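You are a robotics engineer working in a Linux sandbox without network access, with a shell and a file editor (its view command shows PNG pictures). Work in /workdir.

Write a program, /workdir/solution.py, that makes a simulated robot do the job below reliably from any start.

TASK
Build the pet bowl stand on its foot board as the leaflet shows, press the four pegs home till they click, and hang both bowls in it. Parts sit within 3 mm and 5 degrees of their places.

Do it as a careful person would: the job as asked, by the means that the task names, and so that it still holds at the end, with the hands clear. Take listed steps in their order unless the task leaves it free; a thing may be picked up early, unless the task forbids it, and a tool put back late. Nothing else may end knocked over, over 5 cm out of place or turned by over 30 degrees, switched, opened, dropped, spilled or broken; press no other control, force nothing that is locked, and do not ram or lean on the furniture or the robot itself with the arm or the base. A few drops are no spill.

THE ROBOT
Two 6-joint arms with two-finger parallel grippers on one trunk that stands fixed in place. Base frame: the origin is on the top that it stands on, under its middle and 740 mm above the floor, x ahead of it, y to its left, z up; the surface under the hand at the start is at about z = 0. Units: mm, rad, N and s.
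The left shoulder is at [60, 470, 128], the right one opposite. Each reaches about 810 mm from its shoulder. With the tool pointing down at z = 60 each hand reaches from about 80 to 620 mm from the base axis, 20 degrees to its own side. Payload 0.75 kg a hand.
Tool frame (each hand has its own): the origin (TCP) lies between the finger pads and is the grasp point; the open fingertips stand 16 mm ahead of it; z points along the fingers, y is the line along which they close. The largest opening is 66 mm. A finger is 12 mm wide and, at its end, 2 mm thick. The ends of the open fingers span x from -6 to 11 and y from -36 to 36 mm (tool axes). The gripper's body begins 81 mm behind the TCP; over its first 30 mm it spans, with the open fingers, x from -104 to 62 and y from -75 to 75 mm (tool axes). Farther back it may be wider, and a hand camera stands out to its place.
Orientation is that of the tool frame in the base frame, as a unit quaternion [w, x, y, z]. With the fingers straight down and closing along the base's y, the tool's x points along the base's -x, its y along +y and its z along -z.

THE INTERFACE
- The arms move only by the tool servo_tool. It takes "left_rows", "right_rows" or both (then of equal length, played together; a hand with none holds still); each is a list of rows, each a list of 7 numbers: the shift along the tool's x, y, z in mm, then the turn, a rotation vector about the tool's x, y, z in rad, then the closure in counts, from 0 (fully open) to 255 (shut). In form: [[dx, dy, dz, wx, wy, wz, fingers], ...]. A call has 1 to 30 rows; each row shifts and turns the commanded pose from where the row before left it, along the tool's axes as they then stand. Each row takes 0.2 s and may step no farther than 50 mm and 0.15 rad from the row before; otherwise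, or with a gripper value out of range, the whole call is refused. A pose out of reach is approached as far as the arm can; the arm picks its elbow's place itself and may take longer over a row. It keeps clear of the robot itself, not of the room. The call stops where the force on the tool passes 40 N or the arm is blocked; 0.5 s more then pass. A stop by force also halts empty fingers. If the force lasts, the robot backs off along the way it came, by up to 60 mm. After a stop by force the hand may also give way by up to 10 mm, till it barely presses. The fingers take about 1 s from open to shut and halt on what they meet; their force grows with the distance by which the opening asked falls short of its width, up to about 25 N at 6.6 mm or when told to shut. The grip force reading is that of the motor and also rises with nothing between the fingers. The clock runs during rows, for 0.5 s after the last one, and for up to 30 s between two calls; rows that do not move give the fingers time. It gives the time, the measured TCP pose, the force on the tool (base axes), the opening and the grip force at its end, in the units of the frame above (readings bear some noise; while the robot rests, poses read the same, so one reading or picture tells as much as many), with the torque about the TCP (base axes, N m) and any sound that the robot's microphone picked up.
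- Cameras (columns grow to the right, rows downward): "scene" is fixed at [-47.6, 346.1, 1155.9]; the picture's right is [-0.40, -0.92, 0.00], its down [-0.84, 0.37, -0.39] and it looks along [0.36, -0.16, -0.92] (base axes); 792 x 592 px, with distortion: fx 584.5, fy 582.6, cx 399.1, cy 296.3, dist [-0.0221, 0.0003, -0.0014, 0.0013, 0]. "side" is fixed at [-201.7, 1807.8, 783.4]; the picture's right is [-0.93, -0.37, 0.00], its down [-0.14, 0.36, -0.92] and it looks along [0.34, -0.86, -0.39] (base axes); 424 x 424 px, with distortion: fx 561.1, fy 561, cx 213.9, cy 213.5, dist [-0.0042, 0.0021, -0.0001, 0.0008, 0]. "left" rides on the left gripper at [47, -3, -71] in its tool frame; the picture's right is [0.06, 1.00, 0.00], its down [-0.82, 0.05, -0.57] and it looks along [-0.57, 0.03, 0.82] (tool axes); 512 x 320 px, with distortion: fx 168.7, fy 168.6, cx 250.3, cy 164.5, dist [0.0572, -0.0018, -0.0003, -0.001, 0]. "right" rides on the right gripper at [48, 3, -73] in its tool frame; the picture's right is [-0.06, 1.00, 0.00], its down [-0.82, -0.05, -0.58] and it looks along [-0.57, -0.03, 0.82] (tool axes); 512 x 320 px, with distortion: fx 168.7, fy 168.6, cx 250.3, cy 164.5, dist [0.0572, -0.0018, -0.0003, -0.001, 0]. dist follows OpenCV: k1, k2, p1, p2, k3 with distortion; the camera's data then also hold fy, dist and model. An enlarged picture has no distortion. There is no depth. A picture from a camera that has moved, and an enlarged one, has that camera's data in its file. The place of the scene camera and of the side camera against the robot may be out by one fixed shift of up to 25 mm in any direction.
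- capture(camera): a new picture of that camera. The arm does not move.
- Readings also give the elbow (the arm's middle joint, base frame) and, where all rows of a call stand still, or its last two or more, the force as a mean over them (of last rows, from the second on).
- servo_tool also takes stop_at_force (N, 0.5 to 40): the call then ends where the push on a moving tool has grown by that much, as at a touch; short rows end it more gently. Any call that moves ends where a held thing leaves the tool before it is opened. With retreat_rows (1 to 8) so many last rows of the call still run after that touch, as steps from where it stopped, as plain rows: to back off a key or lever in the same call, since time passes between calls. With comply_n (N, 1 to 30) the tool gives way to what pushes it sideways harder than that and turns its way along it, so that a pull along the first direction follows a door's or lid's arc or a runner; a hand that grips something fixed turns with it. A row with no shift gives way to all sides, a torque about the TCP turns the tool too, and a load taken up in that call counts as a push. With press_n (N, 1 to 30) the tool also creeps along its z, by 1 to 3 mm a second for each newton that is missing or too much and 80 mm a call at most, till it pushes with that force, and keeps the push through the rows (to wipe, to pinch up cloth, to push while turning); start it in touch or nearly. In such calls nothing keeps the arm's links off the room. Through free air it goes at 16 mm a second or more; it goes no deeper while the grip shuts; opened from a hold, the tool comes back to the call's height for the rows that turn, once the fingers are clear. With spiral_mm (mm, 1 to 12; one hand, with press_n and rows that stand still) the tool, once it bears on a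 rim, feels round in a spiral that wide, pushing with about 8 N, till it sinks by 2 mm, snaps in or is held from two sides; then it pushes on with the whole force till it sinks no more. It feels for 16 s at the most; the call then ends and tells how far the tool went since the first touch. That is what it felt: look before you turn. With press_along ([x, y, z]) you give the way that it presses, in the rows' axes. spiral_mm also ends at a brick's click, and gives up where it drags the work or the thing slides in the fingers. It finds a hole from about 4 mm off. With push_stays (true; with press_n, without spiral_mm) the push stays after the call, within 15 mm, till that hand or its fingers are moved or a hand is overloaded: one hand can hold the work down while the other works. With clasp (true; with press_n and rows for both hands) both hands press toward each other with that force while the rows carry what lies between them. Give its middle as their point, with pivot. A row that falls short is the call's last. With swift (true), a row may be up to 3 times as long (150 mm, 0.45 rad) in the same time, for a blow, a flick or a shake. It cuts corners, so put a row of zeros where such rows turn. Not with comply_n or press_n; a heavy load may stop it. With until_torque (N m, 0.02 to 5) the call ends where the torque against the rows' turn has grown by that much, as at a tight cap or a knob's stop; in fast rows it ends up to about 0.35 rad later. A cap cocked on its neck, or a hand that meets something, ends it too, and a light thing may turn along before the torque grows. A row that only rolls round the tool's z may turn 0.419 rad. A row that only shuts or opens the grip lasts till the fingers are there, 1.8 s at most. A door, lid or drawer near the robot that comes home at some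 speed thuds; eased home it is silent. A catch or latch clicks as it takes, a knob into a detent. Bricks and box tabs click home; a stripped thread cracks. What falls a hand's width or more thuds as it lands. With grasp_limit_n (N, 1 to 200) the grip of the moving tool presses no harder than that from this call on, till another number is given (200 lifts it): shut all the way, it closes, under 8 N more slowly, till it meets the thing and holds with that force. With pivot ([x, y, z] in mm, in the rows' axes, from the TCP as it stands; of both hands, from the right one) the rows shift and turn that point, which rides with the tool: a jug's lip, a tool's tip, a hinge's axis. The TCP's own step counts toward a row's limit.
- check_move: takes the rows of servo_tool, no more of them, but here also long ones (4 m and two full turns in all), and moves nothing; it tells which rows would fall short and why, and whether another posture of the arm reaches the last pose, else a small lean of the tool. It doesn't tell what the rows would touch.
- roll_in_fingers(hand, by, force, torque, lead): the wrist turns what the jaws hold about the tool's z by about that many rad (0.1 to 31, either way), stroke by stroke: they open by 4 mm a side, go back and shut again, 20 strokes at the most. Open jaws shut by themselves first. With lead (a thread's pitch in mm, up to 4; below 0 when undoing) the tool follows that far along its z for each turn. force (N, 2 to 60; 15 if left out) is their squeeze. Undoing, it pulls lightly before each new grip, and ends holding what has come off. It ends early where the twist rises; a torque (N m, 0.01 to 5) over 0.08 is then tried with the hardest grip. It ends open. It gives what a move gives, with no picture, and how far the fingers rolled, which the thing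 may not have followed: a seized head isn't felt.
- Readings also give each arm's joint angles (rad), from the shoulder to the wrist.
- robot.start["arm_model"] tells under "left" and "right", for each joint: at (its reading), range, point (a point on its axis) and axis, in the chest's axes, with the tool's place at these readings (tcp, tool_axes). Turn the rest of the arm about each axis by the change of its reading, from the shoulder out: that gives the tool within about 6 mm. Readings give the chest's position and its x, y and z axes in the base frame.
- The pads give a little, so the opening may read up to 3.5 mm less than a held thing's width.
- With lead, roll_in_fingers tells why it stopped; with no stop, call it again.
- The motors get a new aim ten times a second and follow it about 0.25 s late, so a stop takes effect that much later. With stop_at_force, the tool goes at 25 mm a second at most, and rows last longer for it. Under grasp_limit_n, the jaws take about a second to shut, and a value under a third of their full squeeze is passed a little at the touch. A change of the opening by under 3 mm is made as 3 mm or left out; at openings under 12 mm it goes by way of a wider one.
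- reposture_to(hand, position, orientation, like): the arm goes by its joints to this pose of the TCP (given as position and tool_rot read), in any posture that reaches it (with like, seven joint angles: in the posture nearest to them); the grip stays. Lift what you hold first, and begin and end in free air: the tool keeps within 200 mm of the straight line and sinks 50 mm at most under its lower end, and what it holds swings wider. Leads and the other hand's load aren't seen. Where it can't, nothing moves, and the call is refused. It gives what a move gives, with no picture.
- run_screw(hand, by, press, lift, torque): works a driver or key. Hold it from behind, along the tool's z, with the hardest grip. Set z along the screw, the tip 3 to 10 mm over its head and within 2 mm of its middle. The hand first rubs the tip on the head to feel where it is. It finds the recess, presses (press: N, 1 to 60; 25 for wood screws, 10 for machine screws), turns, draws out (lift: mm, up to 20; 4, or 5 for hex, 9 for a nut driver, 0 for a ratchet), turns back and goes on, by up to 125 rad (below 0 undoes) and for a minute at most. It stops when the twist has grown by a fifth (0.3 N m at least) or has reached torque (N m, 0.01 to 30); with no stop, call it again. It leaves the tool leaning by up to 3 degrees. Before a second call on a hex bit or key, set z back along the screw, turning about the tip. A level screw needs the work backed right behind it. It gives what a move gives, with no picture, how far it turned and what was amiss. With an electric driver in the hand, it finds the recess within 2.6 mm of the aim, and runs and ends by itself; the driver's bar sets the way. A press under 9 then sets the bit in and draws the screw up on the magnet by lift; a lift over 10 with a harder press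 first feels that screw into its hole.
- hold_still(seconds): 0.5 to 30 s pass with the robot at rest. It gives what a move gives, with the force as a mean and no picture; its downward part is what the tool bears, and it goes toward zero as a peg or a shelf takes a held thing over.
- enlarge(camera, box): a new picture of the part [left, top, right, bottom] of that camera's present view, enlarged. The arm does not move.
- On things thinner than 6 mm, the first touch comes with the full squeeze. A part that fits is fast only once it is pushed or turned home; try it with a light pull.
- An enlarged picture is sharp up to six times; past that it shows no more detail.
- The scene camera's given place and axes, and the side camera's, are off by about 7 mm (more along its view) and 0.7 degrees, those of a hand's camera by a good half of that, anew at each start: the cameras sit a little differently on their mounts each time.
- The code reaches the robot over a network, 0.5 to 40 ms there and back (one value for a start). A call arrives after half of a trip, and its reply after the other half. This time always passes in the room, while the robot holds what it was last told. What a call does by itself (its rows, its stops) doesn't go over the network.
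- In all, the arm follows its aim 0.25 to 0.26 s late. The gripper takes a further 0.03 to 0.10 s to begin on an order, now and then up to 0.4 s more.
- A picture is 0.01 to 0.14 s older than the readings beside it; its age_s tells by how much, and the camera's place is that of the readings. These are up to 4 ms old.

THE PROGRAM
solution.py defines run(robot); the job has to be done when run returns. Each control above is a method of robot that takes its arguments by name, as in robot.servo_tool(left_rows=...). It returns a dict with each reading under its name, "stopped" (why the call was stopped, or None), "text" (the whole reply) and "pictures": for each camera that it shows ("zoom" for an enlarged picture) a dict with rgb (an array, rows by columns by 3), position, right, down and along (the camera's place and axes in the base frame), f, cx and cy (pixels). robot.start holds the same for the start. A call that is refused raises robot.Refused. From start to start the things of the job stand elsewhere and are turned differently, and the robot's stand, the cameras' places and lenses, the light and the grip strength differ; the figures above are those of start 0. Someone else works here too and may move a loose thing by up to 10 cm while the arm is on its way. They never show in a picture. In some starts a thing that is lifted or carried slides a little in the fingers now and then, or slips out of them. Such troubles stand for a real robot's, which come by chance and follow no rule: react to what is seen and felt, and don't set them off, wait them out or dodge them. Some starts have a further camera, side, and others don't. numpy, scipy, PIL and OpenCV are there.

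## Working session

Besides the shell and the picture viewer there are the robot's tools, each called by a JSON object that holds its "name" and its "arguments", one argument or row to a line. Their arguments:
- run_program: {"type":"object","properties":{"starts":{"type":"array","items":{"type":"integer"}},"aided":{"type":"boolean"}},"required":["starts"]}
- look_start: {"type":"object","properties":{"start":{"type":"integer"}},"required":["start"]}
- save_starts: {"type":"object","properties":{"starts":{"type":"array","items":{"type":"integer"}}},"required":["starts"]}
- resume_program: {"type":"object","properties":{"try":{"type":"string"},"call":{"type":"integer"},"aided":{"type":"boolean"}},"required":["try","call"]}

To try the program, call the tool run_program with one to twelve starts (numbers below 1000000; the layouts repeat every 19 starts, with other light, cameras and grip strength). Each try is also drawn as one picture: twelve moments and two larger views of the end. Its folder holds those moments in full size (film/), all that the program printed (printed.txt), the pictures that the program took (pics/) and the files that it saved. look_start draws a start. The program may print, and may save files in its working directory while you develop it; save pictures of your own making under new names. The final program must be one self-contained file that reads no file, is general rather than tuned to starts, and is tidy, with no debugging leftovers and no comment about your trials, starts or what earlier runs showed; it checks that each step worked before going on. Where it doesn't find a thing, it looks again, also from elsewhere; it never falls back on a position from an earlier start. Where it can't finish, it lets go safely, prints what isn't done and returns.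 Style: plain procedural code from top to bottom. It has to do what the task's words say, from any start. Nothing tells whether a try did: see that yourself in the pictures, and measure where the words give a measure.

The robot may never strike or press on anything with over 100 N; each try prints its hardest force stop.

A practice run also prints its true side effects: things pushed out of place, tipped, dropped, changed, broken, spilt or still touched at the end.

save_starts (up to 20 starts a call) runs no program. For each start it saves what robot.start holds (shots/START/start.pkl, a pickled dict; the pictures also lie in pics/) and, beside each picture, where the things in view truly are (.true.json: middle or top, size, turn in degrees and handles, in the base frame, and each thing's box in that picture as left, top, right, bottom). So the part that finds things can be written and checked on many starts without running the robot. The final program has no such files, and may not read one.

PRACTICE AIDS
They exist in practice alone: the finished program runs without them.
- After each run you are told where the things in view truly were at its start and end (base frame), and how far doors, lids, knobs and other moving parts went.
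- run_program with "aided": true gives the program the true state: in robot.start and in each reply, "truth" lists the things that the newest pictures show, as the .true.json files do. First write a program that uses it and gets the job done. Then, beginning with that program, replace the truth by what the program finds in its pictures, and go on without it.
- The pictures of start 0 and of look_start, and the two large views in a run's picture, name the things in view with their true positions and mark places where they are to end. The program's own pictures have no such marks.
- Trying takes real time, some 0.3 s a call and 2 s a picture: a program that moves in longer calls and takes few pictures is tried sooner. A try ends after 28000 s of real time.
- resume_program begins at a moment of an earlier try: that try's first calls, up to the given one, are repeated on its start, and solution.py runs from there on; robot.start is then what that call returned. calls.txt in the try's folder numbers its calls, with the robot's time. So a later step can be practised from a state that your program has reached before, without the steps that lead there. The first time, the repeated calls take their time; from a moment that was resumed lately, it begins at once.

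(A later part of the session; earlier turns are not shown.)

```bash
cd /workdir; cat src/k_skill.py
```

```text
# ---------------------------------------------------------------- taking hold, passing on and letting go

def in_grip(name, shift, turn):
    """A spread given along and about the axes of the tool that holds a part. What is held by a curved edge rolls as easily as it swings."""
    turn = (max(turn[:2]), *turn[1:]) if kind_of(name) in ('top', 'bowl') else turn
    return spread(things[name]['T'], shift, turn, pose(PINCH))


def sight(camera, name, slack):
    """Takes a close picture of a part, to correct where it and the things around it are."""
    view = take_picture(camera, corners_of(name, 20), 4)
    seen = recheck(view, name, slack)
    if seen and camera in SIDE:
        for other in nearby(camera, 3):
            if other != name:
                observe(view, other, least=0.7)
    return seen, view


def close_in(hand, name, grasp, opening):
    """Brings the open fingers round a part, looking on the way; tells what went wrong, if anything."""
    set_fingers(hand, opening)
    trouble = travel(hand, solve(hand, backed(locate(name) @ grasp['T'], STANDOFF), None, 0.05))
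    for distance in (22, 0):
        if trouble:
            return trouble
        seen, view = sight(hand, name, spread(locate(name), (12, 12, 2), (2, 2, 8)))
        if seen is None:
            seen, view = sight('scene', name, spread(locate(name), (12, 12, 1), (1, 1, 8)))
        if seen is False:
            return 'not there'
        if seen and distance and 'twins' in SHAPES[kind_of(name)] and settle_twin(view, name):
            return 'turned otherwise'
        trouble = slide(hand, backed(locate(name) @ grasp['T'], distance + 2), 0.4 if distance else 0.15)
    if not trouble:
        sight(hand, name, doubt(3, 3))
        settle(hand, locate(name) @ grasp['T'], PINCH, (1.5, 1.2, 2.5, 2.5))
    return trouble


def take(hand, name, grasp):
    """Shuts the fingers on a part and lets it ride with the hand; tells if they met it."""
    if abs(grip(hand, 0) - grasp['width'] + 1.5) > 4.5:
        return False
    rehang(name, hand, 0)
    loosen(name, in_grip(name, (1, 4, 1), (4, 2, 4)))
    expect(name, hand, inv(grasp['T']), spread(inv(grasp['T']), (50, 0.4, 50), (0.7, 50, 1.2), pose(PINCH)))
    things[name]['width'] = arms[hand]['width']
    return True


def back_off(hand, distance=STANDOFF):
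    """Draws the open hand back along its fingers."""
    for way in (distance, distance / 2):
        trouble = slide(hand, backed(locate(hand), way), 0.3)
        if trouble != 'out of reach':
            return trouble
    return slide(hand, raised(locate(hand), 30), 0.3)


def still_held(hand):
    """Tells if the fingers still hold their part, and marks it lost if not."""
    name = held(hand)
    if arms[hand]['width'] > min(things[name]['width'] - 4, 0.5 * things[name]['width']):
        return True
    rehang(name, None, 0)
    things[name]['lost'] = True
    return False


def see_load(hand):
    """Looks at how a part sits in the fingers, in which it may have slid and swung."""
    name = held(hand)
    loosen(name, in_grip(name, (1.5, 0.1, 1.5), (0.1, 2, 0.3)))
    return sight(hand, name, in_grip(name, (7, 0.3, 7), (1, 12, 1)))[0]


def pick(step):
    hand, name = step['hand'], step['name']
    withdraw(RESTING, [OTHER[hand]])
    trouble = close_in(hand, name, step['grasp'], step['opening'])
    if trouble == 'not there':
        things[name]['lost'] = True
    if not trouble and not take(hand, name, step['grasp']):
        grip(hand, step['opening'])
        back_off(hand)
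        loosen(name, spread(locate(name), (5, 5, 0.5), (0.5, 0.5, 8)))
        trouble = 'missed'
    if trouble:
        return trouble
    trouble = slide(hand, raised(locate(hand), 50), 0.3)
    if not still_held(hand):
        return 'slipped out'
    see_load(hand)
    return trouble


def pass_on(step):
    giver, taker, name = step['hand'], OTHER[step['hand']], held(step['hand'])
    trouble = travel(giver, solve(giver, step['at'] @ inv(things[name]['T']), None, 0.03))
    if not still_held(giver):
        return 'slipped out'
    see_load(giver)
    opening = min(66, step['grasp']['width'] + 24)
    trouble = trouble or close_in(taker, name, step['grasp'], opening)
    if not trouble and not take(taker, name, step['grasp']):
        grip(taker, opening)
        trouble = 'missed'
    if trouble:
        if gap(locate(taker), locate(name) @ step['grasp']['T'])[0] < 40:
            back_off(taker)
        return trouble
    grip(giver, min(66, arms[giver]['width'] + 24))
    back_off(giver)
    withdraw(RESTING, [giver])
    if not still_held(taker):
        return 'slipped out'
    see_load(taker)
    return None


def let_go(hand, opening, parent):
    """Takes the push off a part, opens the fingers and backs off."""
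    name, q = held(hand), arms[hand]['q']
    play({hand: [q + lag(hand, q, np.zeros(6))] * 2})
    rehang(name, parent, 0)
    grip(hand, opening)
    back_off(hand)
    return name


def put_down(step):
    hand, name = step['hand'], held(step['hand'])
    withdraw(RESTING, [OTHER[hand]])
    tool_at = lambda height: raised(step['at'], height) @ inv(things[name]['T'])
    trouble = travel(hand, solve(hand, tool_at(45), None, 0.03))
    if not still_held(hand):
        return 'slipped out'
    see_load(hand)
    trouble = trouble or slide(hand, tool_at(4), 0.2)
    if trouble:
        return trouble
    settle(hand, tool_at(3), PINCH, (6, 1.5, 2, 10), 3)
    dip(hand, PINCH, locate(name)[2, 3] - step['at'][2, 3] + 1)
    let_go(hand, step['opening'], None)
    loosen(name, spread(locate(name), (2, 2, 2), (3, 3, 4)))
    rest = pose(locate(name)[:3, 3] * [1, 1, 0] + step['at'][2, 3] * EZ, step['at'][:3, :3])
    expect(name, None, rest, spread(rest, (1e3, 1e3, 0.3), (0.5, 0.5, 1e3)))
    if sight(hand, name, spread(rest, (10, 10, 1), (1, 1, 15)))[0] is False:
        things[name]['lost'] = True
    return None


def set_aside(hand):
    """Lays what a hand holds on a free piece of the bench, as flat as it can, however it sits in the fingers."""
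    name, rng, found = held(hand), np.random.default_rng(0), []
    walls = walls_of(room_bodies([name])[1:] + arm_bodies(OTHER[hand]))
    for x, y, *lean in rng.uniform((150, -380, -1.6, -1.6), (520, 600, 1.6, 1.6), (2500, 4)):
        T = facing((x, y, 0), (*lean, -1), rng.normal(size=3))
        bodies = part_bodies(name, T @ things[name]['T']) + hand_bodies(T, 66)
        T = raised(T, 3 - min(apply(U, s['skin'])[:, 2].min() for s, U in bodies))
        q = solve(hand, T)
        if q is not None:
            found.append(((T @ things[name]['T'])[2, 3] / 8 + strain(q), T, q))
    for _, T, q in sorted(found, key=lambda f: f[0]):
        if room_at(hand, q, walls, 66, load_of(hand)) > 25 and not travel(hand, solve(hand, raised(T, 45), q)):
            slide(hand, T, 0.2)
            let_go(hand, min(66, arms[hand]['width'] + 28), None)
            things[name]['lost'] = True
            return


# ---------------------------------------------------------------- fitting a part into its seat

def dip(hand, point, distance):
    """Lowers a point of the tool by the shoulder alone, so that the other joints stay stuck where they are."""
    q = arms[hand]['q']
    start = ik(hand, arms[hand]['aim'], q)
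    aim = start.copy()
    aim[1] = max(start[1] + 0.002, q[1] - distance / jacobian(hand, joints(hand), point)[2, 1] + lag(hand, q, np.ones(6))[1])
    return play({hand: [start + share * (aim - start) for share in (0.5, 0.8, 1, 1)]})


def bear_down(hand, T, point, force, rows=4):
    """Commands the tool to T and so much farther that, held up there, it pushes straight down with this force."""
    q, start = solve(hand, T, joints(hand), 0.0), ik(hand, arms[hand]['aim'], arms[hand]['q'])
    if q is None:
        return 'out of reach'
    J = jacobian(hand, q, point)
    ways = np.sign(np.linalg.solve(J, [0, 0, -1, 0, 0, 0]) * [0, 1, 1, 0, 1, 0])
    aim = q - arms[hand]['offsets'] + lag(hand, q, ways) - force * J[2] / STIFFNESS / 1000
    return play({hand: [start + (aim - start) * min(1.0, (k + 1) / rows) for k in range(rows + 1)]})


def push_of(hand):
    return state['reply'][hand + '_contact_force'][2]


def feet_of(kind):
    """The points of a part that have to find their way down."""
    x, _, z = SHAPES[kind]['half']
    level = {'top': CORNERS, 'bowl': [59 * R[:2, 0] for R in SPINS[::2]]}.get(kind, [(3 - x, 0), (x - 3, 0)] if 'rail' in kind else [(0, 0)])
    return np.c_[level, np.full(len(level), -z)]


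def misfit(name, index):
    """How far each foot of a part is from where it belongs, along the seat's axes."""
    return np.array([apply(inv(seat_pose(index, foot)) @ locate(name), foot) - foot for foot in feet_of(kind_of(name))])


def proud(name, index):
    return misfit(name, index)[:, 2]


def over_seat(name, index, height, aside=(0, 0), foot=None, rise=0.0):
    """The tool pose that holds a part so high above its seat; or one foot of a rail, with the other end higher by rise."""
    lean = np.eye(4) if foot is None else pose(foot, rot(EY * rise / (2 * foot[0]))) @ pose(-foot)
    return seat_pose(index, foot) @ pose((*aside, height)) @ lean @ inv(things[name]['T'])


def watch(hand, name, index, busy):
    """Takes an empty hand to where its camera sees a seat from the side, past the solids of the busy arm; tells if it could."""
    rng, seat, feet, lens = np.random.default_rng(int(state['reply']['t'])), seat_pose(index), feet_of(kind_of(name)), state['lens'][hand]
    walls, blinds = walls_of(room_bodies()), walls_of(room_bodies([name]) + busy)
    points = apply(seat, np.vstack([feet * [share, share, 1] + EZ * (SEATS[index]['depth'] + up) for share in (1, 0.6) for up in (3, 16)]))
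    target, mount, found, best = points.mean(0), things[hand + ' camera']['T'], [], None
    for turn, slope, distance, u, v in rng.uniform((-1.9, 0.3, 200, -1.0, -0.6), (1.9, 0.9, 600, 1.0, 0.2), (1500, 5)):
        back = unit(rot(EZ * turn) @ unit((SHOULDER[hand] - target) * [1, 1, 0]) + EZ * slope)
        eye = facing(target + back * distance, -back, rng.normal(size=3)) @ inv(facing((0, 0, 0), (u, v, 1), EY))
        q = solve(hand, eye @ inv(mount), None, 0.15)
        if q is not None:
            endwise = len(feet) == 2 and (back @ seat[:3, 0]) ** 2
            found.append((distance / 300 + 2 * endwise + 0.3 * u * u + strain(q) + 0.3 * np.abs(q - joints(hand)).max(), q, eye))
    for cost, q, eye in sorted(found, key=lambda f: f[0]):
        if best is None or cost < best[0]:
            own = walls_of(hand_bodies(eye @ inv(mount), arms[hand]['width'])[:8], 3)
            seen = in_picture(lens, project(dict(lens, T=eye), points), 20) & ~screened(np.concatenate([blinds, own]), points, eye[:3, 3])
            cost += 4 * (1 - seen.mean())
            if seen.mean() > 0.4 and (best is None or cost < best[0]) and room_at(hand, q, walls) > 35 and room_at(hand, q, walls_of(busy), enough=70) >= 70:
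                best = cost, q
    return best is not None and not travel(hand, best[1])


def dragged(other, name):
    """Tells if a held rail reaches into another part, which then gives way to it."""
    return things[name]['parent'] in SIDE and 'rail' in kind_of(name) and clearance(part_bodies(name), walls_of(part_bodies(other))) < -1


def see_fit(name, index, cameras):
    """Looks at a part and its seat together, with each camera that faces them.

    Tells if the part was seen, and what share of the looks at the stand found it in its place."""
    mouth = [apply(locate('board'), p) + EZ * (SEATS[index]['depth'] - SHAPES[kind_of(name)]['half'][2]) for _, p in SEATS[index]['mates']]
    points = np.vstack([corners_of(name, 5)] + [np.array(mouth) + 25 * way * e for way in (1, -1) for e in (EX, EY)])
    mates, verdicts = [state['seated'][m] for m, _ in SEATS[index]['mates']], []
    for camera, most in cameras:
        lens, ahead = state['lens'][camera], apply(inv(locate(camera + ' camera')), points)
        if camera in SIDE and (in_picture(lens, pixels(lens, ahead)) & (np.linalg.norm(ahead, axis=1) < 750)).mean() < 0.2:
            continue
        view = take_picture(camera, points, most)
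        for other in dict.fromkeys(['board'] + mates + [name] + nearby(camera, 3) * (most == 1)):
            if other in ('board', name) or not dragged(other, name):
                verdicts.append((other, observe(view, other, least=0.65)))
    stand = [seen for other, seen in verdicts if seen is not None and other in state['seated'].values()]
    return (name, True) in verdicts, np.mean(stand or [1])


def reseat(index):
    """Forgets all about a built-in part but that it is in its seat, with the play that it has there."""
    seat, name = SEATS[index], state['seated'][index]
    if seat['kind'] == 'leg':
        hang(name, 'board', seat['T'].copy(), spread(seat['T'], (0.35, 0.35, 0.15), (0.7, 0.7, 0.8), seat['T'] @ pose(-45 * EZ)))
    elif seat['kind'] == 'top':
        loosen(name, doubt((0.8, 0.8, 0.1), (0.05, 0.05, 0.3)))
    else:
        turn = np.degrees(1 / np.array(SHAPES[seat['kind']]['half']))
        hang(name, 'board', seat['T'].copy(), doubt((1.2, 1.2, 0.2), (0.2 * turn[1], 0.2 * turn[0], min(turn[0], 1.0))))


def shaken(hand, index, shift):
    """Allows for what a touch may have moved."""
    loosen(hand, WOBBLE)
    loosen('board', spread(locate('board'), (shift, shift, 0), (0, 0, shift / 3)))
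    for mate in {m for m, _ in SEATS[index]['mates']} - {0}:
        reseat(mate)


def feel_in(hand, width, force):
    """Presses straight down and feels round for the opening, then takes the push off."""
    row = [0, 0, 0, 0, 0, 0, arms[hand]['closure']]
    note_reply(state['robot'].servo_tool(**{hand + '_rows': [row] * 2}, press_n=force, spiral_mm=width,
                                         press_along=(-locate(hand)[2, :3]).tolist()))
    reset_command(hand)


def line_up(hand, name, index, goal, foot):
    """Holds a foot of a part just above where goal() puts it, so that a dip brings it there; tells if it could."""
    length = SHAPES[kind_of(name)]['half'][0]
    within = (0.6, 1.3, min(1.5, np.degrees(1.5 / length)), min(1.5, np.degrees(1.0 / length)))
    for cameras in ([(OTHER[hand], 6), (hand, 1), ('scene', 6)], [(OTHER[hand], 6), (hand, 4)]):
        see_fit(name, index, cameras)
        q, point = solve(hand, goal(), joints(hand), 0.0), apply(things[name]['T'], foot)
        if q is None:
            return False
        q[1] -= 3.5 / max(120, -jacobian(hand, q, point)[2, 1])
        settle(hand, things[hand + ' base']['T'] @ fk(hand, q) @ things[hand]['T'], point, within)
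    return True


def held_up(hand, name, index):
    """After a move down, tells which feet have been held up, so that they swung in the fingers: all, if the part is out of sight."""
    before = proud(name, index)
    for slip, turn in ((0.7, 4), (3, 10)):
        loosen(name, in_grip(name, (slip, 0.1, slip), (0.1, turn, 0.3)))
        if see_fit(name, index, [(OTHER[hand], 6), (hand, 1)])[0]:
            swing = proud(name, index) - before
            return swing - swing.mean() > 1.5
    return np.ones(len(before), bool)


def feet_out(hand, name, index):
    """After a move down, tells which feet have not gone in, and if one is stuck."""
    stuck = held_up(hand, name, index)
    return proud(name, index) > SEATS[index]['depth'] - np.where(stuck, 6, 2.6), stuck.any()


def lower(hand, name, index, height):
    """Lets a part down in its seat, step by step, till it is at a height or sinks no more; tells which feet are out."""
    stalls, out = 0, np.zeros(len(proud(name, index)), bool)
    while stalls < 3 and not out.any() and proud(name, index).mean() > height + 1.0:
        before = proud(name, index).mean()
        if slide(hand, over_seat(name, index, max(height - 1 - stalls, before - 9)), 0.1, free=False):
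            break
        pushes = push_of(hand) > 12
        out, stuck = feet_out(hand, name, index)
        stalls += (proud(name, index).mean() > before - 1) + 2 * pushes + 3 * stuck
    return out


def insert(hand, name, index):
    """From above its seat, lines a leg or a peg up and lowers it in; tells what went wrong, if anything."""
    kind, depth, height = kind_of(name), SEATS[index]['depth'], LET_GO_ABOVE.get(kind_of(name), 0)
    foot = feet_of(kind)[0]
    for attempt in range(8):
        aside = (rot(EZ * (2.4 * attempt + len(state['mishaps']))) @ EX)[:2] * 0.6 * np.sqrt(max(0, attempt - 1))
        trouble = slide(hand, over_seat(name, index, depth + 6, aside), 0.15, free=not attempt)
        if not still_held(hand):
            return 'slipped out'
        if trouble or not line_up(hand, name, index, lambda: over_seat(name, index, depth, aside), foot):
            return trouble or 'out of reach'
        point = apply(things[name]['T'], foot)
        for _ in range(2):
            if proud(name, index)[0] > depth - 2.8:
                dip(hand, point, proud(name, index)[0] - depth + 4.5)
        if feet_out(hand, name, index)[0].any() and kind == 'leg':
            feel_in(hand, 5, 6)
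            if not still_held(hand):
                return 'slipped out'
            shaken(hand, index, 2)
            see_load(hand)
            see_fit(name, index, [(OTHER[hand], 6), (hand, 1), ('scene', 6)])
        if proud(name, index)[0] < depth - 2.6:
            lower(hand, name, index, height)
            if proud(name, index)[0] < (depth - 9 if kind == 'peg' else 5):
                return None
        shaken(hand, index, 0.5)
    return 'does not go in'


def insert_rail(hand, name, index):
    """Puts a rail into its two slots aslant, one end after the other, each with its shoulder held clear.

    A dip lowers the end farther from the arm's shoulder more, so that end waits higher and goes in last."""
    depth, feet = SEATS[index]['depth'], feet_of(kind_of(name))
    out, misses, tenon = np.ones(2, bool), [0, 0], 5 if kind_of(name) == 'cross rail' else 7
    for _ in range(10):
        levers = np.maximum(120, [-jacobian(hand, joints(hand), apply(things[name]['T'], foot))[2, 1] for foot in feet])
        out |= levers > 1.5 * levers[out].min()
        end = levers.argmin() if out.all() else out.argmax()
        ratio = levers[1 - end] / levers[end]
        rise = 3.5 + 5.5 * ratio if out.all() else -max(9, 4 + 4.8 * ratio)
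        clear = tenon * (0.4 + 0.2 * (misses[end] > 2) if out.all() else 0.24)
        aside = -np.sign(feet[end, 0]) * clear, (0, 0.6, -0.6, 1.4, -1.4, 0, 2.3, -2.3)[misses[end] % 8]
        goal = lambda height=depth: over_seat(name, index, height, aside, feet[end], rise)
        trouble = 'swung in the fingers' if tilt_of(goal()) > 55 else slide(hand, goal(depth + 4), 0.15, free=False)
        if not still_held(hand):
            return 'slipped out'
        if trouble or not line_up(hand, name, index, goal, feet[end]):
            return trouble or 'out of reach'
        for _ in range(2):
            if proud(name, index)[end] > depth - 3.5 and push_of(hand) < 10:
                dip(hand, apply(things[name]['T'], feet[end]), proud(name, index)[end] - depth + 5)
        out = feet_out(hand, name, index)[0]
        misses[end] += out[end]
        if not out.any():
            out = lower(hand, name, index, 2)
            if not out.any():
                return None
        if out[end]:
            shaken(hand, index, 0.3)
            loosen(name, doubt((2.5, 0, 0), 0))
    return 'does not go in'


def lay_on(hand, name, index):
    """Lines the top or a bowl up just above where it is to rest, and lets it down."""
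    height, feet = LET_GO_ABOVE.get(kind_of(name), 0), feet_of(kind_of(name))
    for attempt in range(3):
        trouble = slide(hand, over_seat(name, index, height + 6), 0.15, free=not attempt)
        if not still_held(hand):
            return 'slipped out'
        if trouble or not line_up(hand, name, index, lambda: over_seat(name, index, height + 0.5), feet.mean(0)):
            return trouble or 'out of reach'
        if proud(name, index).min() > height + 1:
            dip(hand, apply(things[name]['T'], feet.mean(0)), proud(name, index).min() - height - 0.3)
        if (np.abs(misfit(name, index)[:, :2]) < 0.7 * LEEWAY[kind_of(name)]).all():
            break
    return None


def pressing_pose(hand, target):
    """The best posture, with its cost, in which a hand's shut fingertips stand on a point; they lean only as far as the reach needs."""
    out, walls, found = unit((target - SHOULDER[hand]) * [1, 1, 0]), walls_of(room_bodies()), []
    for lean, roll in itertools.product((0, 8, 16, 24, 31, 38), range(0, 360, 45)):
        T = facing(target, out * np.tan(np.radians(lean)) - EZ, np.cross(EZ, out)) @ turned(EZ, roll)
        tip = FINGERTIP - EX * np.clip(30 * T[2, 0], -3.5, 3.5)
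        low, high = (solve(hand, raised(T @ pose(-tip), up)) for up in (0, 40))
        if low is not None and high is not None:
            found.append(((lean / 25) ** 2 + strain(high) + 0.1 * np.abs(high - joints(hand)).max(), hand, T @ pose(-tip), tip))
    clear = (f for f in sorted(found, key=lambda f: f[0]) if room_at(hand, solve(hand, raised(f[2], 8)), walls, 0) > 4)
    return next(clear, (np.inf, None, None, None))


def poise(hand, name, index, aimed):
    """Brings the shut fingertips of the better placed hand above a point: that hand, its pose on the point and its tip, or None."""
    _, hand, T, tip = min((pressing_pose(h, aimed) for h in SIDE), key=lambda option: option[0] + 0.4 * (option[1] != hand))
    if hand and room_at(hand, solve(hand, T), walls_of(arm_bodies(OTHER[hand])), 0, enough=70) < 70:
        withdraw(RESTING, [OTHER[hand]])
    if not hand or travel(hand, solve(hand, raised(T, 40))):
        return None
    see_fit(name, index, [(hand, 1)])
    grip(hand, 0)
    return hand, T, tip


def lift_off(hand):
    slide(hand, raised(locate(hand), 45), 0.2, free=False)
    grip(hand, 66)
    return hand


def press(hand, name, index):
    """Presses straight down on the highest foot of a part with shut fingertips, harder each time, till it is home; tells which hand did it."""
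    kind, end = kind_of(name), proud(name, index).argmax()
    x, y, z = feet_of(kind)[end]
    point = np.array((10, -10, -z) if kind == 'leg' else (x - 20 * np.sign(x) * ('rail' in kind), y, -z))
    aimed = apply(locate(name), point)
    ready = poise(hand, name, index, aimed)
    if not ready:
        return hand
    hand, T, tip = ready
    goal = lambda height: pose(apply(locate(name), point) - aimed + EZ * height) @ T
    if not slide(hand, goal(6), 0.15):
        see_fit(name, index, [(hand, 1)])
        settle(hand, goal(3), tip, (1.0, 1.5, 3, 10))
        dip(hand, tip, 4)
        for force in PUSHES[kind]:
            if bear_down(hand, goal(-proud(name, index)[end]), tip, force) or state['clicks']:
                break
    return lift_off(hand)


def centre(hand, name, index):
    """Nudges a bowl from the inside to the middle of its hole, with a look after each nudge; tells which hand did it."""
    rim = apply(seat_pose(index), 20.5 * EZ)
    way = unit((rim - locate(name)[:3, 3]) * [1, 1, 0])
    ready = poise(hand, name, index, rim + 30 * way)
    if not ready:
        return hand
    hand, T, tip = ready
    wall = np.array([rim + (45 + 0.2 * z) * rot(EZ * a) @ way + EZ * z for a in np.arange(-0.4, 0.4, 0.02) for z in range(-13, 1)])
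    fingers = walls_of(hand_bodies(raised(T, -8), 0)[:8])
    out = next(s for s in np.arange(-20, 30, 0.2) if heights(fingers, wall - s * way).max(1).min() < 0)
    goal = lambda reach: pose(reach * way - 8 * EZ) @ T
    if not slide(hand, raised(goal(out), 16)) and not slide(hand, goal(out), 0.15):
        for _ in range(8):
            loosen(name, doubt((0.8, 0.8, 0), 0))
            seen = see_fit(name, index, [(hand, 1), ('scene', 6)])[0]
            short = (seat_pose(index) - locate(name))[:3, 3] @ way
            if short < 0.8 or not seen:
                break
            out += min(short, 1.8)
            settle(hand, goal(out), tip, (0.5, 2.5, 3, 10), 3)
        slide(hand, goal(out - 8), 0.15)
    return lift_off(hand)


def inspect(hand, name, index):
    """With the hand off it, finds how a part has come to rest in its seat; tells if it showed there."""
    half, depth, high = np.array(SHAPES[kind_of(name)]['half'][1::-1]), SEATS[index]['depth'], max(0, proud(name, index).mean())
    shaken(hand, index, 0.7)
    likely = (2, 2, 4) if kind_of(name) == 'bowl' else (1, 0.7 * high, 1 + 0.6 * high)
    for play, height, fall in (likely, (likely[0] + 2, depth / 2, 2 + depth / 3)):
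        if depth:
            hang(name, 'board', inv(locate('board')) @ raised(seat_pose(index), height), 0)
        loosen(name, doubt((play, play, fall), np.minimum(np.degrees(np.r_[fall / half, play / half[1]]), (1.5 * play, 5 * play, 2 * play))))
        seen = see_fit(name, index, [(OTHER[hand], 6), (hand, 1), ('scene', 6)])[0]
        cov = relative(name, 'board')[2]
        if (not seen or np.sqrt(cov[2, 2] + cov[4, 4] * half[1] ** 2) > 0.9) and watch(hand, name, index, arm_bodies(OTHER[hand])):
            seen |= see_fit(name, index, [(hand, 1), (hand, 6)])[0]
        if seen:
            return True
    return False


def astray(name, index):
    """Tells if a part lies beside its seat or on it, has sunk past it or is turned the wrong way."""
    kind, high = kind_of(name), proud(name, index)
    if 'twins' in SHAPES[kind] and any(settle_twin(take_picture(c, corners_of(name, 5), 4), name) for c in ('scene', *SIDE)):
        return True
    off = np.abs(misfit(name, index)[:, :2]).max(0) - 0.2 * high.max()
    return (off > LEEWAY[kind]).any() or high.max() > max(SEATS[index]['depth'] - 3, 4) or high.min() < -4


def make_sure(hand, name, index):
    """Checks a part that has been let go in its seat, and presses it home if it stands proud; tells what is wrong, if anything."""
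    kind = kind_of(name)
    for attempt in range(5):
        if not inspect(hand, name, index):
            things[name]['lost'] = True
            return 'not in its seat'
        if astray(name, index):
            return 'beside its seat'
        if kind in PUSHES and (proud(name, index).max() > 1.5 + (kind == 'bowl') or (kind == 'peg' and not attempt)):
            hand = press(hand, name, index)
            if kind == 'peg' and state['clicks']:
                return None
        elif kind == 'bowl' and attempt < 4 and np.linalg.norm(misfit(name, index).mean(0)[:2]) > 1.8:
            hand = centre(hand, name, index)
        else:
            return None
    return 'does not go home'


def place(step):
    hand, index, name = step['hand'], step['seat'], held(step['hand'])
    kind, depth = kind_of(name), SEATS[index]['depth']
    state['clicks'] = 0
    turn_frame(name, step['turn'])
    withdraw(RESTING, [OTHER[hand]])
    trouble = travel(hand, solve(hand, over_seat(name, index, depth + 30), None, 0.03))
    if not still_held(hand):
        return 'slipped out'
    if trouble:
        return trouble
    see_load(hand)
    low = solve(hand, over_seat(name, index, depth / 2), joints(hand), 0.0)
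    watch(OTHER[hand], name, index, arm_bodies(hand, low) + arm_bodies(hand))
    if see_fit(name, index, [(hand, 1), ('scene', 6), (OTHER[hand], 1)])[1] < 0.3 and step['blame'] not in state['mishaps']:
        return 'the stand is not where it was'
    trouble = (insert_rail if 'rail' in kind else insert if kind in ('leg', 'peg') else lay_on)(hand, name, index)
    if trouble:
        if held(hand):
            slide(hand, raised(locate(hand), depth + 25 - proud(name, index).min()), 0.15, free=False)
            shaken(hand, index, 1)
        return trouble
    let_go(hand, step['opening'], 'board')
    trouble = make_sure(hand, name, index)
    if trouble:
        rehang(name, None, 0)
    else:
        state['seated'][index] = name
        reseat(index)
    return trouble
```

```bash
cd /workdir; cat src/l_run.py; grep -n "STEP\|-> " runs/032_start193/dbg.txt | cut -c1-170 | tail -40
```

```text
# ---------------------------------------------------------------- the job

STEPS = {'pick': pick, 'pass': pass_on, 'put down': put_down, 'place': place}


def gather_anywhere(view, kinds):
    """Enters missing parts that lie on the bench, on the board or on the top."""
    for level in [0.0] + [locate(name)[2, 3] + SHAPES[name]['half'][2] for name in parts('board', 'top') if not things[name]['lost']]:
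        for kind in kinds:
            gather(view, [kind], level * (kind not in ('board', 'holder')))


def look_for(kinds):
    """Searches till no part of these kinds is missing: from above with the arms out of the way, then with the hands' cameras."""
    for posture in (PARKED, RESTING):
        gather_anywhere(survey(posture), kinds)
        if not any(map(missing, kinds)):
            return
    for hand in SIDE:
        tried, middle = [], np.array([330, -250.0 * SIDE[hand], 0])
        for target in [locate(name)[:3, 3] for name in parts('board')] * 3 + [middle + (x, y, 0) for x in (-130, 130) for y in (-170, 170)]:
            q = viewpoint(hand, target, 300, tried) if any(map(missing, kinds)) else None
            if not travel(hand, q):
                tried.append(q)
                view = take_picture(hand, target + np.array(list(itertools.product((-150, 150), (-150, 150), [0]))), 3, 1.2)
                for name in nearby(hand, 3):
                    observe(view, name, least=0.7)
                gather_anywhere(view, kinds)
        withdraw(RESTING, [hand])


def kind_due():
    return next((seat['kind'] for index, seat in enumerate(SEATS) if index not in state['seated']), None)


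def next_step():
    """Plans for the part in hand, else for one that the stand would hem in, else for those whose turn it is."""
    in_hand = [held(hand) for hand in SIDE if held(hand)]
    early = [name for name in loose_parts('long rail', 'end rail', 'cross rail', 'peg', 'bowl')
             if not in_hand and len(state['seated']) == 1 and things[name]['handled'] < 2 and hemmed_in(name)]
    for names in [in_hand] if in_hand else [[name] for name in early] + [loose_parts(kind_due())]:
        for squeeze in (0, 3, 6) if names else ():
            step = plan(names, squeeze)
            if step:
                return step
    return None


def free_hands():
    for hand in SIDE:
        if held(hand):
            set_aside(hand)


def carry_out(step):
    """Does a step. After a mishap, that way is shunned, and what may have moved is looked at again."""
    name = step.get('name') or held(step['hand'])
    trouble = STEPS[step['do']](step)
    things[name]['handled'] += step['do'] in ('pass', 'put down')
    if trouble and trouble != 'turned otherwise':
        state['mishaps'][step['blame']] = shunned(*step['blame']) + 0.5
    if things[name]['lost']:
        look_for([kind_of(name)])
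    elif trouble and step['do'] == 'place':
        survey()


def build():
    """Fills the seats in the leaflet's order, planning each step afresh from what is known."""
    searches = 0
    while kind_due() and sum(state['mishaps'].values()) < 15 and searches < 3:
        step = next_step()
        searches = 0 if step else searches + 1
        if step:
            carry_out(step)
        else:
            free_hands()
            look_for([kind_due()])


def run(robot):
    begin(robot)
    try:
        look_for([kind for kind in SHAPES if kind != 'holder'])
        if not missing('board') and all(calibrate(hand) or calibrate(hand) for hand in SIDE):
            build()
    except robot.Refused as refusal:
        print('The robot refused a call:', refusal)
    free_hands()
    withdraw(RESTING)
    left = [seat['kind'] for index, seat in enumerate(SEATS) if index not in state['seated']]
    print('Not built in: ' + ', '.join(left) if left else 'The stand is built and both bowls hang in it.')
1066:533   625 take left long rail 2 . -> False 
1067:534   627 grip left 42 -> 41.9 
1068:535   629 slide left . 0.3 -> None 
1069:535   629 pick . -> missed 
1071:535   629 STEP pick left long rail 2 42 [('left', 25), ('right', 77)] 2.4 cpu 1
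1072:536   636 travel left . -> None 
1076:537   636 settle_twin . long rail 2 -> False 
1077:538   637 slide left . 0.4 -> None 
1081:540   639 slide left . 0.1 -> None 
1085:542   640   settle True 1 [-2.8  1.1 -2.8  0.6  0.2  0. ] -> [-0.3 -0.2 -0.7  0.3 -0.2  0. ]
1086:542   640 close_in left long rail 2 . 42 -> None cpu 0.6
1087:543   642 grip left 0 -> 0.0 
1088:543   642 take left long rail 2 . -> False 
1089:544   644 grip left 42 -> 41.2 
1090:545   646 slide left . 0.3 -> None 
1091:545   646 pick . -> missed cpu 0.6
1093:545   646 STEP pick left long rail 2 42 [('left', 100), ('right', 41)] 3.2 cpu 1
1094:546   648 travel left . -> None 
1097:547   648 close_in left long rail 2 . 42 -> not there 
1098:547   648 pick . -> not there 
1112:558   657 enter . top . . -> top 
1113:558   657 survey . -> . cpu 2.3
1126:568   664 survey . -> . cpu 1.9
1127:569   671 travel left . -> None 
1131:571   675 travel left . -> None 
1135:573   677 travel left . -> None 
1139:575   680 travel left . -> None 
1143:577   684 travel left . -> None 
1145:579   688 travel left . -> None 
1149:581   692 travel left . -> None 
1153:583   695 travel left . -> None 
1154:584   698 travel right . -> None 
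1158:586   700 travel right . -> None 
1162:588   704 travel right . -> None 
1166:590   706 travel right . -> None 
1167:592   710 travel right . -> None 
1171:594   712 travel right . -> None 
1175:596   716 travel right . -> None 
1179:598   719 travel right . -> None 
1180:598   719 look_for . -> None cpu 10.2
```

```bash
cd /workdir; grep -n "STEP" runs/032_start193/dbg.txt | cut -c1-150; awk '$1>=470 && $1<=512' runs/032_start193/dbg.txt | cut -c1-190 | head -90
```

```text
110: 56    75 STEP pick right leg 4 58 [('right', 19), ('left', 7)] 1.0 cpu 1
132: 65    85 STEP pass right [('right', 68), ('left', 7)] 1.0 cpu 0
145: 69    93 STEP pass right [('right', 68), ('left', 34)] 1.4 cpu 1
175: 82   108 STEP place left 4 57.0 [('left', 68)] -0.0 cpu 0
247:117   147 STEP pick right leg 3 48 [('right', 58), ('left', 41)] 1.4 cpu 0
271:128   164 STEP pass right [('right', 68), ('left', 7)] 1.0 cpu 0
300:143   184 STEP place left 3 57.1 [('left', 68)] 0.0 cpu 0
372:179   213 STEP pick right leg 1 41 [('right', 58), ('left', 3)] 2.6 cpu 0
393:189   230 STEP pass right [('right', 68), ('left', 3)] 2.0 cpu 0
420:202   251 STEP place left 2 57.3 [('left', 68)] 0.9 cpu 0
501:234   273 STEP pick right leg 2 58 [('right', 58), ('left', 40)] 4.3 cpu 1
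518:245   291 STEP put down right 56.8 [('right', 68), ('left', 40)] 4.4 cpu 1
533:253   304 STEP pick left leg 2 58 [('left', 58), ('right', 34)] 1.4 cpu 1
555:265   323 STEP pass left [('left', 68), ('right', 34)] 1.4 cpu 0
585:279   345 STEP place right 1 57.0 [('right', 68)] 0.0 cpu 0
667:323   385 STEP pick left long rail 2 42 [('left', 3), ('left', 0)] 1.3 cpu 1
692:336   403 STEP put down left 41.2 [('left', 152), ('left', 40)] 1.1 cpu 0
760:370   446 STEP pick right long rail 1 42 [('right', 114)] 1.5 cpu 0
784:379   457 STEP place right 6 40.9 [('right', 152)] 0.1 cpu 0
963:474   545 STEP pick left long rail 2 42 [('left', 58), ('right', 77)] 2.7 cpu 1
988:488   565 STEP pick left long rail 2 42 [('left', 63), ('right', 77)] 2.8 cpu 1
1010:499   582 STEP pick left long rail 2 42 [('left', 137), ('right', 77)] 2.8 cpu 1
1032:511   596 STEP pick left long rail 2 42 [('left', 95), ('right', 41)] 2.7 cpu 1
1049:525   617 STEP pick left long rail 2 42 [('left', 21), ('right', 77)] 2.3 cpu 1
1071:535   629 STEP pick left long rail 2 42 [('left', 25), ('right', 77)] 2.4 cpu 1
1093:545   646 STEP pick left long rail 2 42 [('left', 100), ('right', 41)] 3.2 cpu 1
470   545    obs right board True 0.95 [-0.3  0.2 -0.5 -0.1  0.1 -0.1] prior [1.3 1.1 1.1 0.2 0.2 0.2]
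470   545    obs right leg 1 True 1.00 [-0.4 -0.1  0.   0.2 -0.4  0.4] prior [0.5 0.5 0.6 0.3 0.3 0.6]
470   545    obs right leg 4 True 0.87 [ 0.2 -0.1 -0.4  0.1  0.1  0.4] prior [0.3 0.5 0.5 0.3 0.3 0.5]
470   545    obs right long rail 1 True 0.98 [-0.2  0.3 -0.9  1.4 -0.1  0.1] prior [0.3 0.3 0.8 0.7 0.3 0.1]
470   545    obs right top True 0.99 [ 0.3 -0.3 -0.2 -0.   0.  -0.1] prior [0.5 0.3 0.5 0.1 0.1 0.1]
471   545    obs right board False 0.52 [ 0.2 -0.5  0.3 -0.1 -0.  -0. ] prior [0.2 0.2 0.3 0.1 0.1 0.1]
471   545    obs right leg 1 True 0.99 [-0.   0.2  0.4 -0.  -0.4 -0. ] prior [0.3 0.2 0.4 0.2 0.2 0.5]
471   545    obs right leg 4 True 0.92 [-0.3  0.5  0.3  0.2  0.3  0. ] prior [0.3 0.2 0.3 0.2 0.2 0.4]
471   545    obs right long rail 1 True 0.99 [-0.1  0.5 -0.2  2.4  0.   0.1] prior [0.3 0.3 0.4 0.6 0.2 0.1]
471   545   inspect True [[-0.6 0.0 0.6] [-0.7 0.6 0.0]] [2.  0.1 0.1] sd [0.2 0.2 0.3 0.6 0.2 0.1]
472   545 settle_twin . long rail 1 -> False 
473   545 settle_twin . long rail 1 -> False 
474   545 settle_twin . long rail 1 -> False 
474   545 astray long rail 1 6 -> False 
474   545 make_sure right long rail 1 6 -> None cpu 3.6
474   545 place . -> None cpu 6.5
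474   545 SEATED
474   545 CHECKPOINT plan
474   545 STEP pick left long rail 2 42 [('left', 58), ('right', 77)] 2.7 cpu 1
475   550 travel right . -> None 
476   553 travel left . -> None 
477   553    obs left  long rail 2 False 0.30 [-0.   0.1  0.2 -0.   0.  -0.2] prior [1.1 0.8 0.8 0.2 0.2 0.2]
477   553    obs left  long rail 2 True 0.79 [ 9.2  4.2  0.6  0.1  2.5 -0. ] prior [12.  12.   2.1  2.   2.   8. ]
477   553    obs left  top True 0.95 [-0.4  0.1 -0.4 -0.1 -0.  -0. ] prior [0.9 0.9 0.8 0.2 0.2 0.2]
477   553    obs left  leg 3 True 0.99 [-0.3  0.2  0.3  0.  -0.  -0.1] prior [0.4 0.4 0.5 0.3 0.2 0.5]
477   553 settle_twin . long rail 2 -> False 
478   555 slide left . 0.4 -> None 
479   555    obs left  long rail 2 True 0.60 [10.6  0.4  1.3 -0.  -2.3  0.6] prior [8.5 0.6 1.9 2.  1.4 0.2]
479   555    obs left  top True 0.87 [-0.   0.1 -0.4  0.  -0.   0.1] prior [0.4 0.3 0.4 0.1 0.1 0.1]
479   555    obs left  leg 3 True 1.00 [ 0.1  0.2 -0.  -0.1  0.  -0.1] prior [0.4 0.3 0.4 0.2 0.2 0.5]
480   557 slide left . 0.1 -> None 
481   557    obs left  long rail 2 False 0.60 [-5.2  2.6  3.  -0.2 -0.4 -0.3] prior [7.3 0.6 1.7 2.  1.2 0.2]
481   557    obs left  long rail 2 True 0.85 [-2.5  3.3 -3.4  0.2  6.6  0.4] prior [7.9 3.1 3.5 3.6 3.2 3. ]
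481   557    obs left  top True 0.96 [-0.1  0.1 -0.1  0.1 -0.   0. ] prior [0.4 0.3 0.4 0.1 0.1 0.1]
481   557    obs left  leg 3 True 1.00 [ 0.1  0.2 -0.  -0.1  0.  -0. ] prior [0.4 0.2 0.3 0.2 0.2 0.5]
485   561   settle True 4 [ 4.7  3.1  3.2 -0.2  6.4 -0.2] -> [ 0.1  0.3  1.2  0.2  0.9 -0. ]
485   561 close_in left long rail 2 . 42 -> None cpu 0.7
486   562 grip left 0 -> 0.0 
486   562 take left long rail 2 . -> False 
487   564 grip left 42 -> 42.0 
488   565 slide left . 0.3 -> None 
488   565 pick . -> missed cpu 0.7
488   565 CHECKPOINT plan
488   565 STEP pick left long rail 2 42 [('left', 63), ('right', 77)] 2.8 cpu 1
489   572 travel left . -> None 
490   572    obs left  long rail 2 True 0.81 [-20.9  -0.8   0.1  -0.4   0.5  -0.2] prior [8.8 5.1 1.3 3.6 0.7 7.9]
490   572    obs left  top True 0.97 [ 0.9  0.2 -0.1 -0.1  0.1 -0. ] prior [0.9 0.9 0.8 0.2 0.2 0.2]
490   572    obs left  board True 0.80 [-0.2 -0.  -0.   0.   0.   0.1] prior [0.2 0.5 0.8 0.1 0.1 0.1]
490   572 settle_twin . long rail 2 -> False 
491   574 slide left . 0.4 -> None 
492   574    obs left  long rail 2 True 0.67 [ 0.1  0.2  0.1 -0.1 -0.  -0. ] prior [1.1 0.9 1.1 3.4 0.6 0.2]
492   574    obs left  top True 0.98 [ 0.2 -0.   0.  -0.1  0.1  0.1] prior [0.4 0.3 0.4 0.2 0.2 0.1]
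492   574    obs left  board False 0.57 [-0.1 -0.2 -0.   0.   0.   0.1] prior [0.2 0.4 0.7 0.1 0.1 0.1]
493   576 slide left . 0.1 -> None 
494   576    obs left  long rail 2 True 0.71 [ 0.3  0.6  0.4 -0.2 -0.1  0.2] prior [1.  0.8 1.  3.4 0.6 0.1]
494   576    obs left  top True 0.98 [-0.  -0.3 -0.2  0.1  0.1  0. ] prior [0.3 0.2 0.3 0.1 0.1 0.1]
494   576    obs left  leg 3 True 1.00 [0.1 0.5 0.  0.  0.2 0.3] prior [0.3 0.2 0.4 0.2 0.2 0.4]
496   578   settle True 2 [-0.8 -0.3 -3.   0.2  0.3 -0.5] -> [-0.7  0.1 -0.2  0.2  0.2 -0.5]
496   578 close_in left long rail 2 . 42 -> None 
497   579 grip left 0 -> 0.0 
497   579 take left long rail 2 . -> False 
498   581 grip left 42 -> 42.1 
499   582 slide left . 0.3 -> None 
499   582 pick . -> missed 
499   582 CHECKPOINT plan
499   582 STEP pick left long rail 2 42 [('left', 137), ('right', 77)] 2.8 cpu 1
500   585 travel left . -> None 
501   585    obs left  long rail 2 True 0.82 [-9.7 -0.5 -1.  -0.  -0.2 -0.3] prior [5.1 5.1 1.3 3.6 0.8 7.9]
501   585    obs left  top True 0.98 [ 0.7  0.1  0.1 -0.2 -0.   0.1] prior [0.7 0.7 0.7 0.2 0.2 0.2]
501   585    obs left  board True 0.97 [-0.1 -0.3 -0.   0.   0.   0.1] prior [0.2 0.6 0.7 0.1 0.1 0.1]
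501   585 settle_twin . long rail 2 -> False 
502   587 slide left . 0.4 -> None 
503   587    obs left  long rail 2 True 0.69 [ 0.1  0.4 -0.  -0.  -0.1  0.2] prior [1.5 0.9 1.1 3.4 0.7 0.2]
503   587    obs left  top True 0.98 [-0.1 -0.1 -0.3 -0.2  0.2 -0. ] prior [0.4 0.3 0.4 0.1 0.1 0.1]
503   587    obs left  board False 0.61 [-0.1 -0.1 -0.  -0.   0.   0. ] prior [0.2 0.4 0.5 0.1 0.1 0.1]
504   588 slide left . 0.1 -> None 
505   588    obs left  long rail 2 False 0.56 [ 0.4  1.2  0.1 -0.3 -0.2  0.2] prior [1.4 0.8 1.  3.4 0.7 0.1]
505   588    obs left  long rail 2 True 0.84 [-2.2  0.8  2.1  0.5 -6.7 -0.4] prior [3.3 3.1 3.2 4.5 3.1 3. ]
505   588    obs left  top True 0.99 [ 0.2  0.1 -0.1 -0.2  0.1 -0. ] prior [0.3 0.3 0.3 0.1 0.1 0.1]
508   592   settle True 3 [ -0.   -0.4 -11.2  -0.5  -6.3  -0. ] -> [-0.5  0.1 -0.8 -0.4 -1.6 -0.2]
508   592 close_in left long rail 2 . 42 -> None cpu 0.5
509   593 grip left 0 -> 0.0 
509   593 take left long rail 2 . -> False 
510   595 grip left 42 -> 41.6 
511   596 slide left . 0.3 -> None 
511   596 pick . -> missed cpu 0.6
511   596 CHECKPOINT plan
511   596 STEP pick left long rail 2 42 [('left', 95), ('right', 41)] 2.7 cpu 1
512   604 travel left . -> None 
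```

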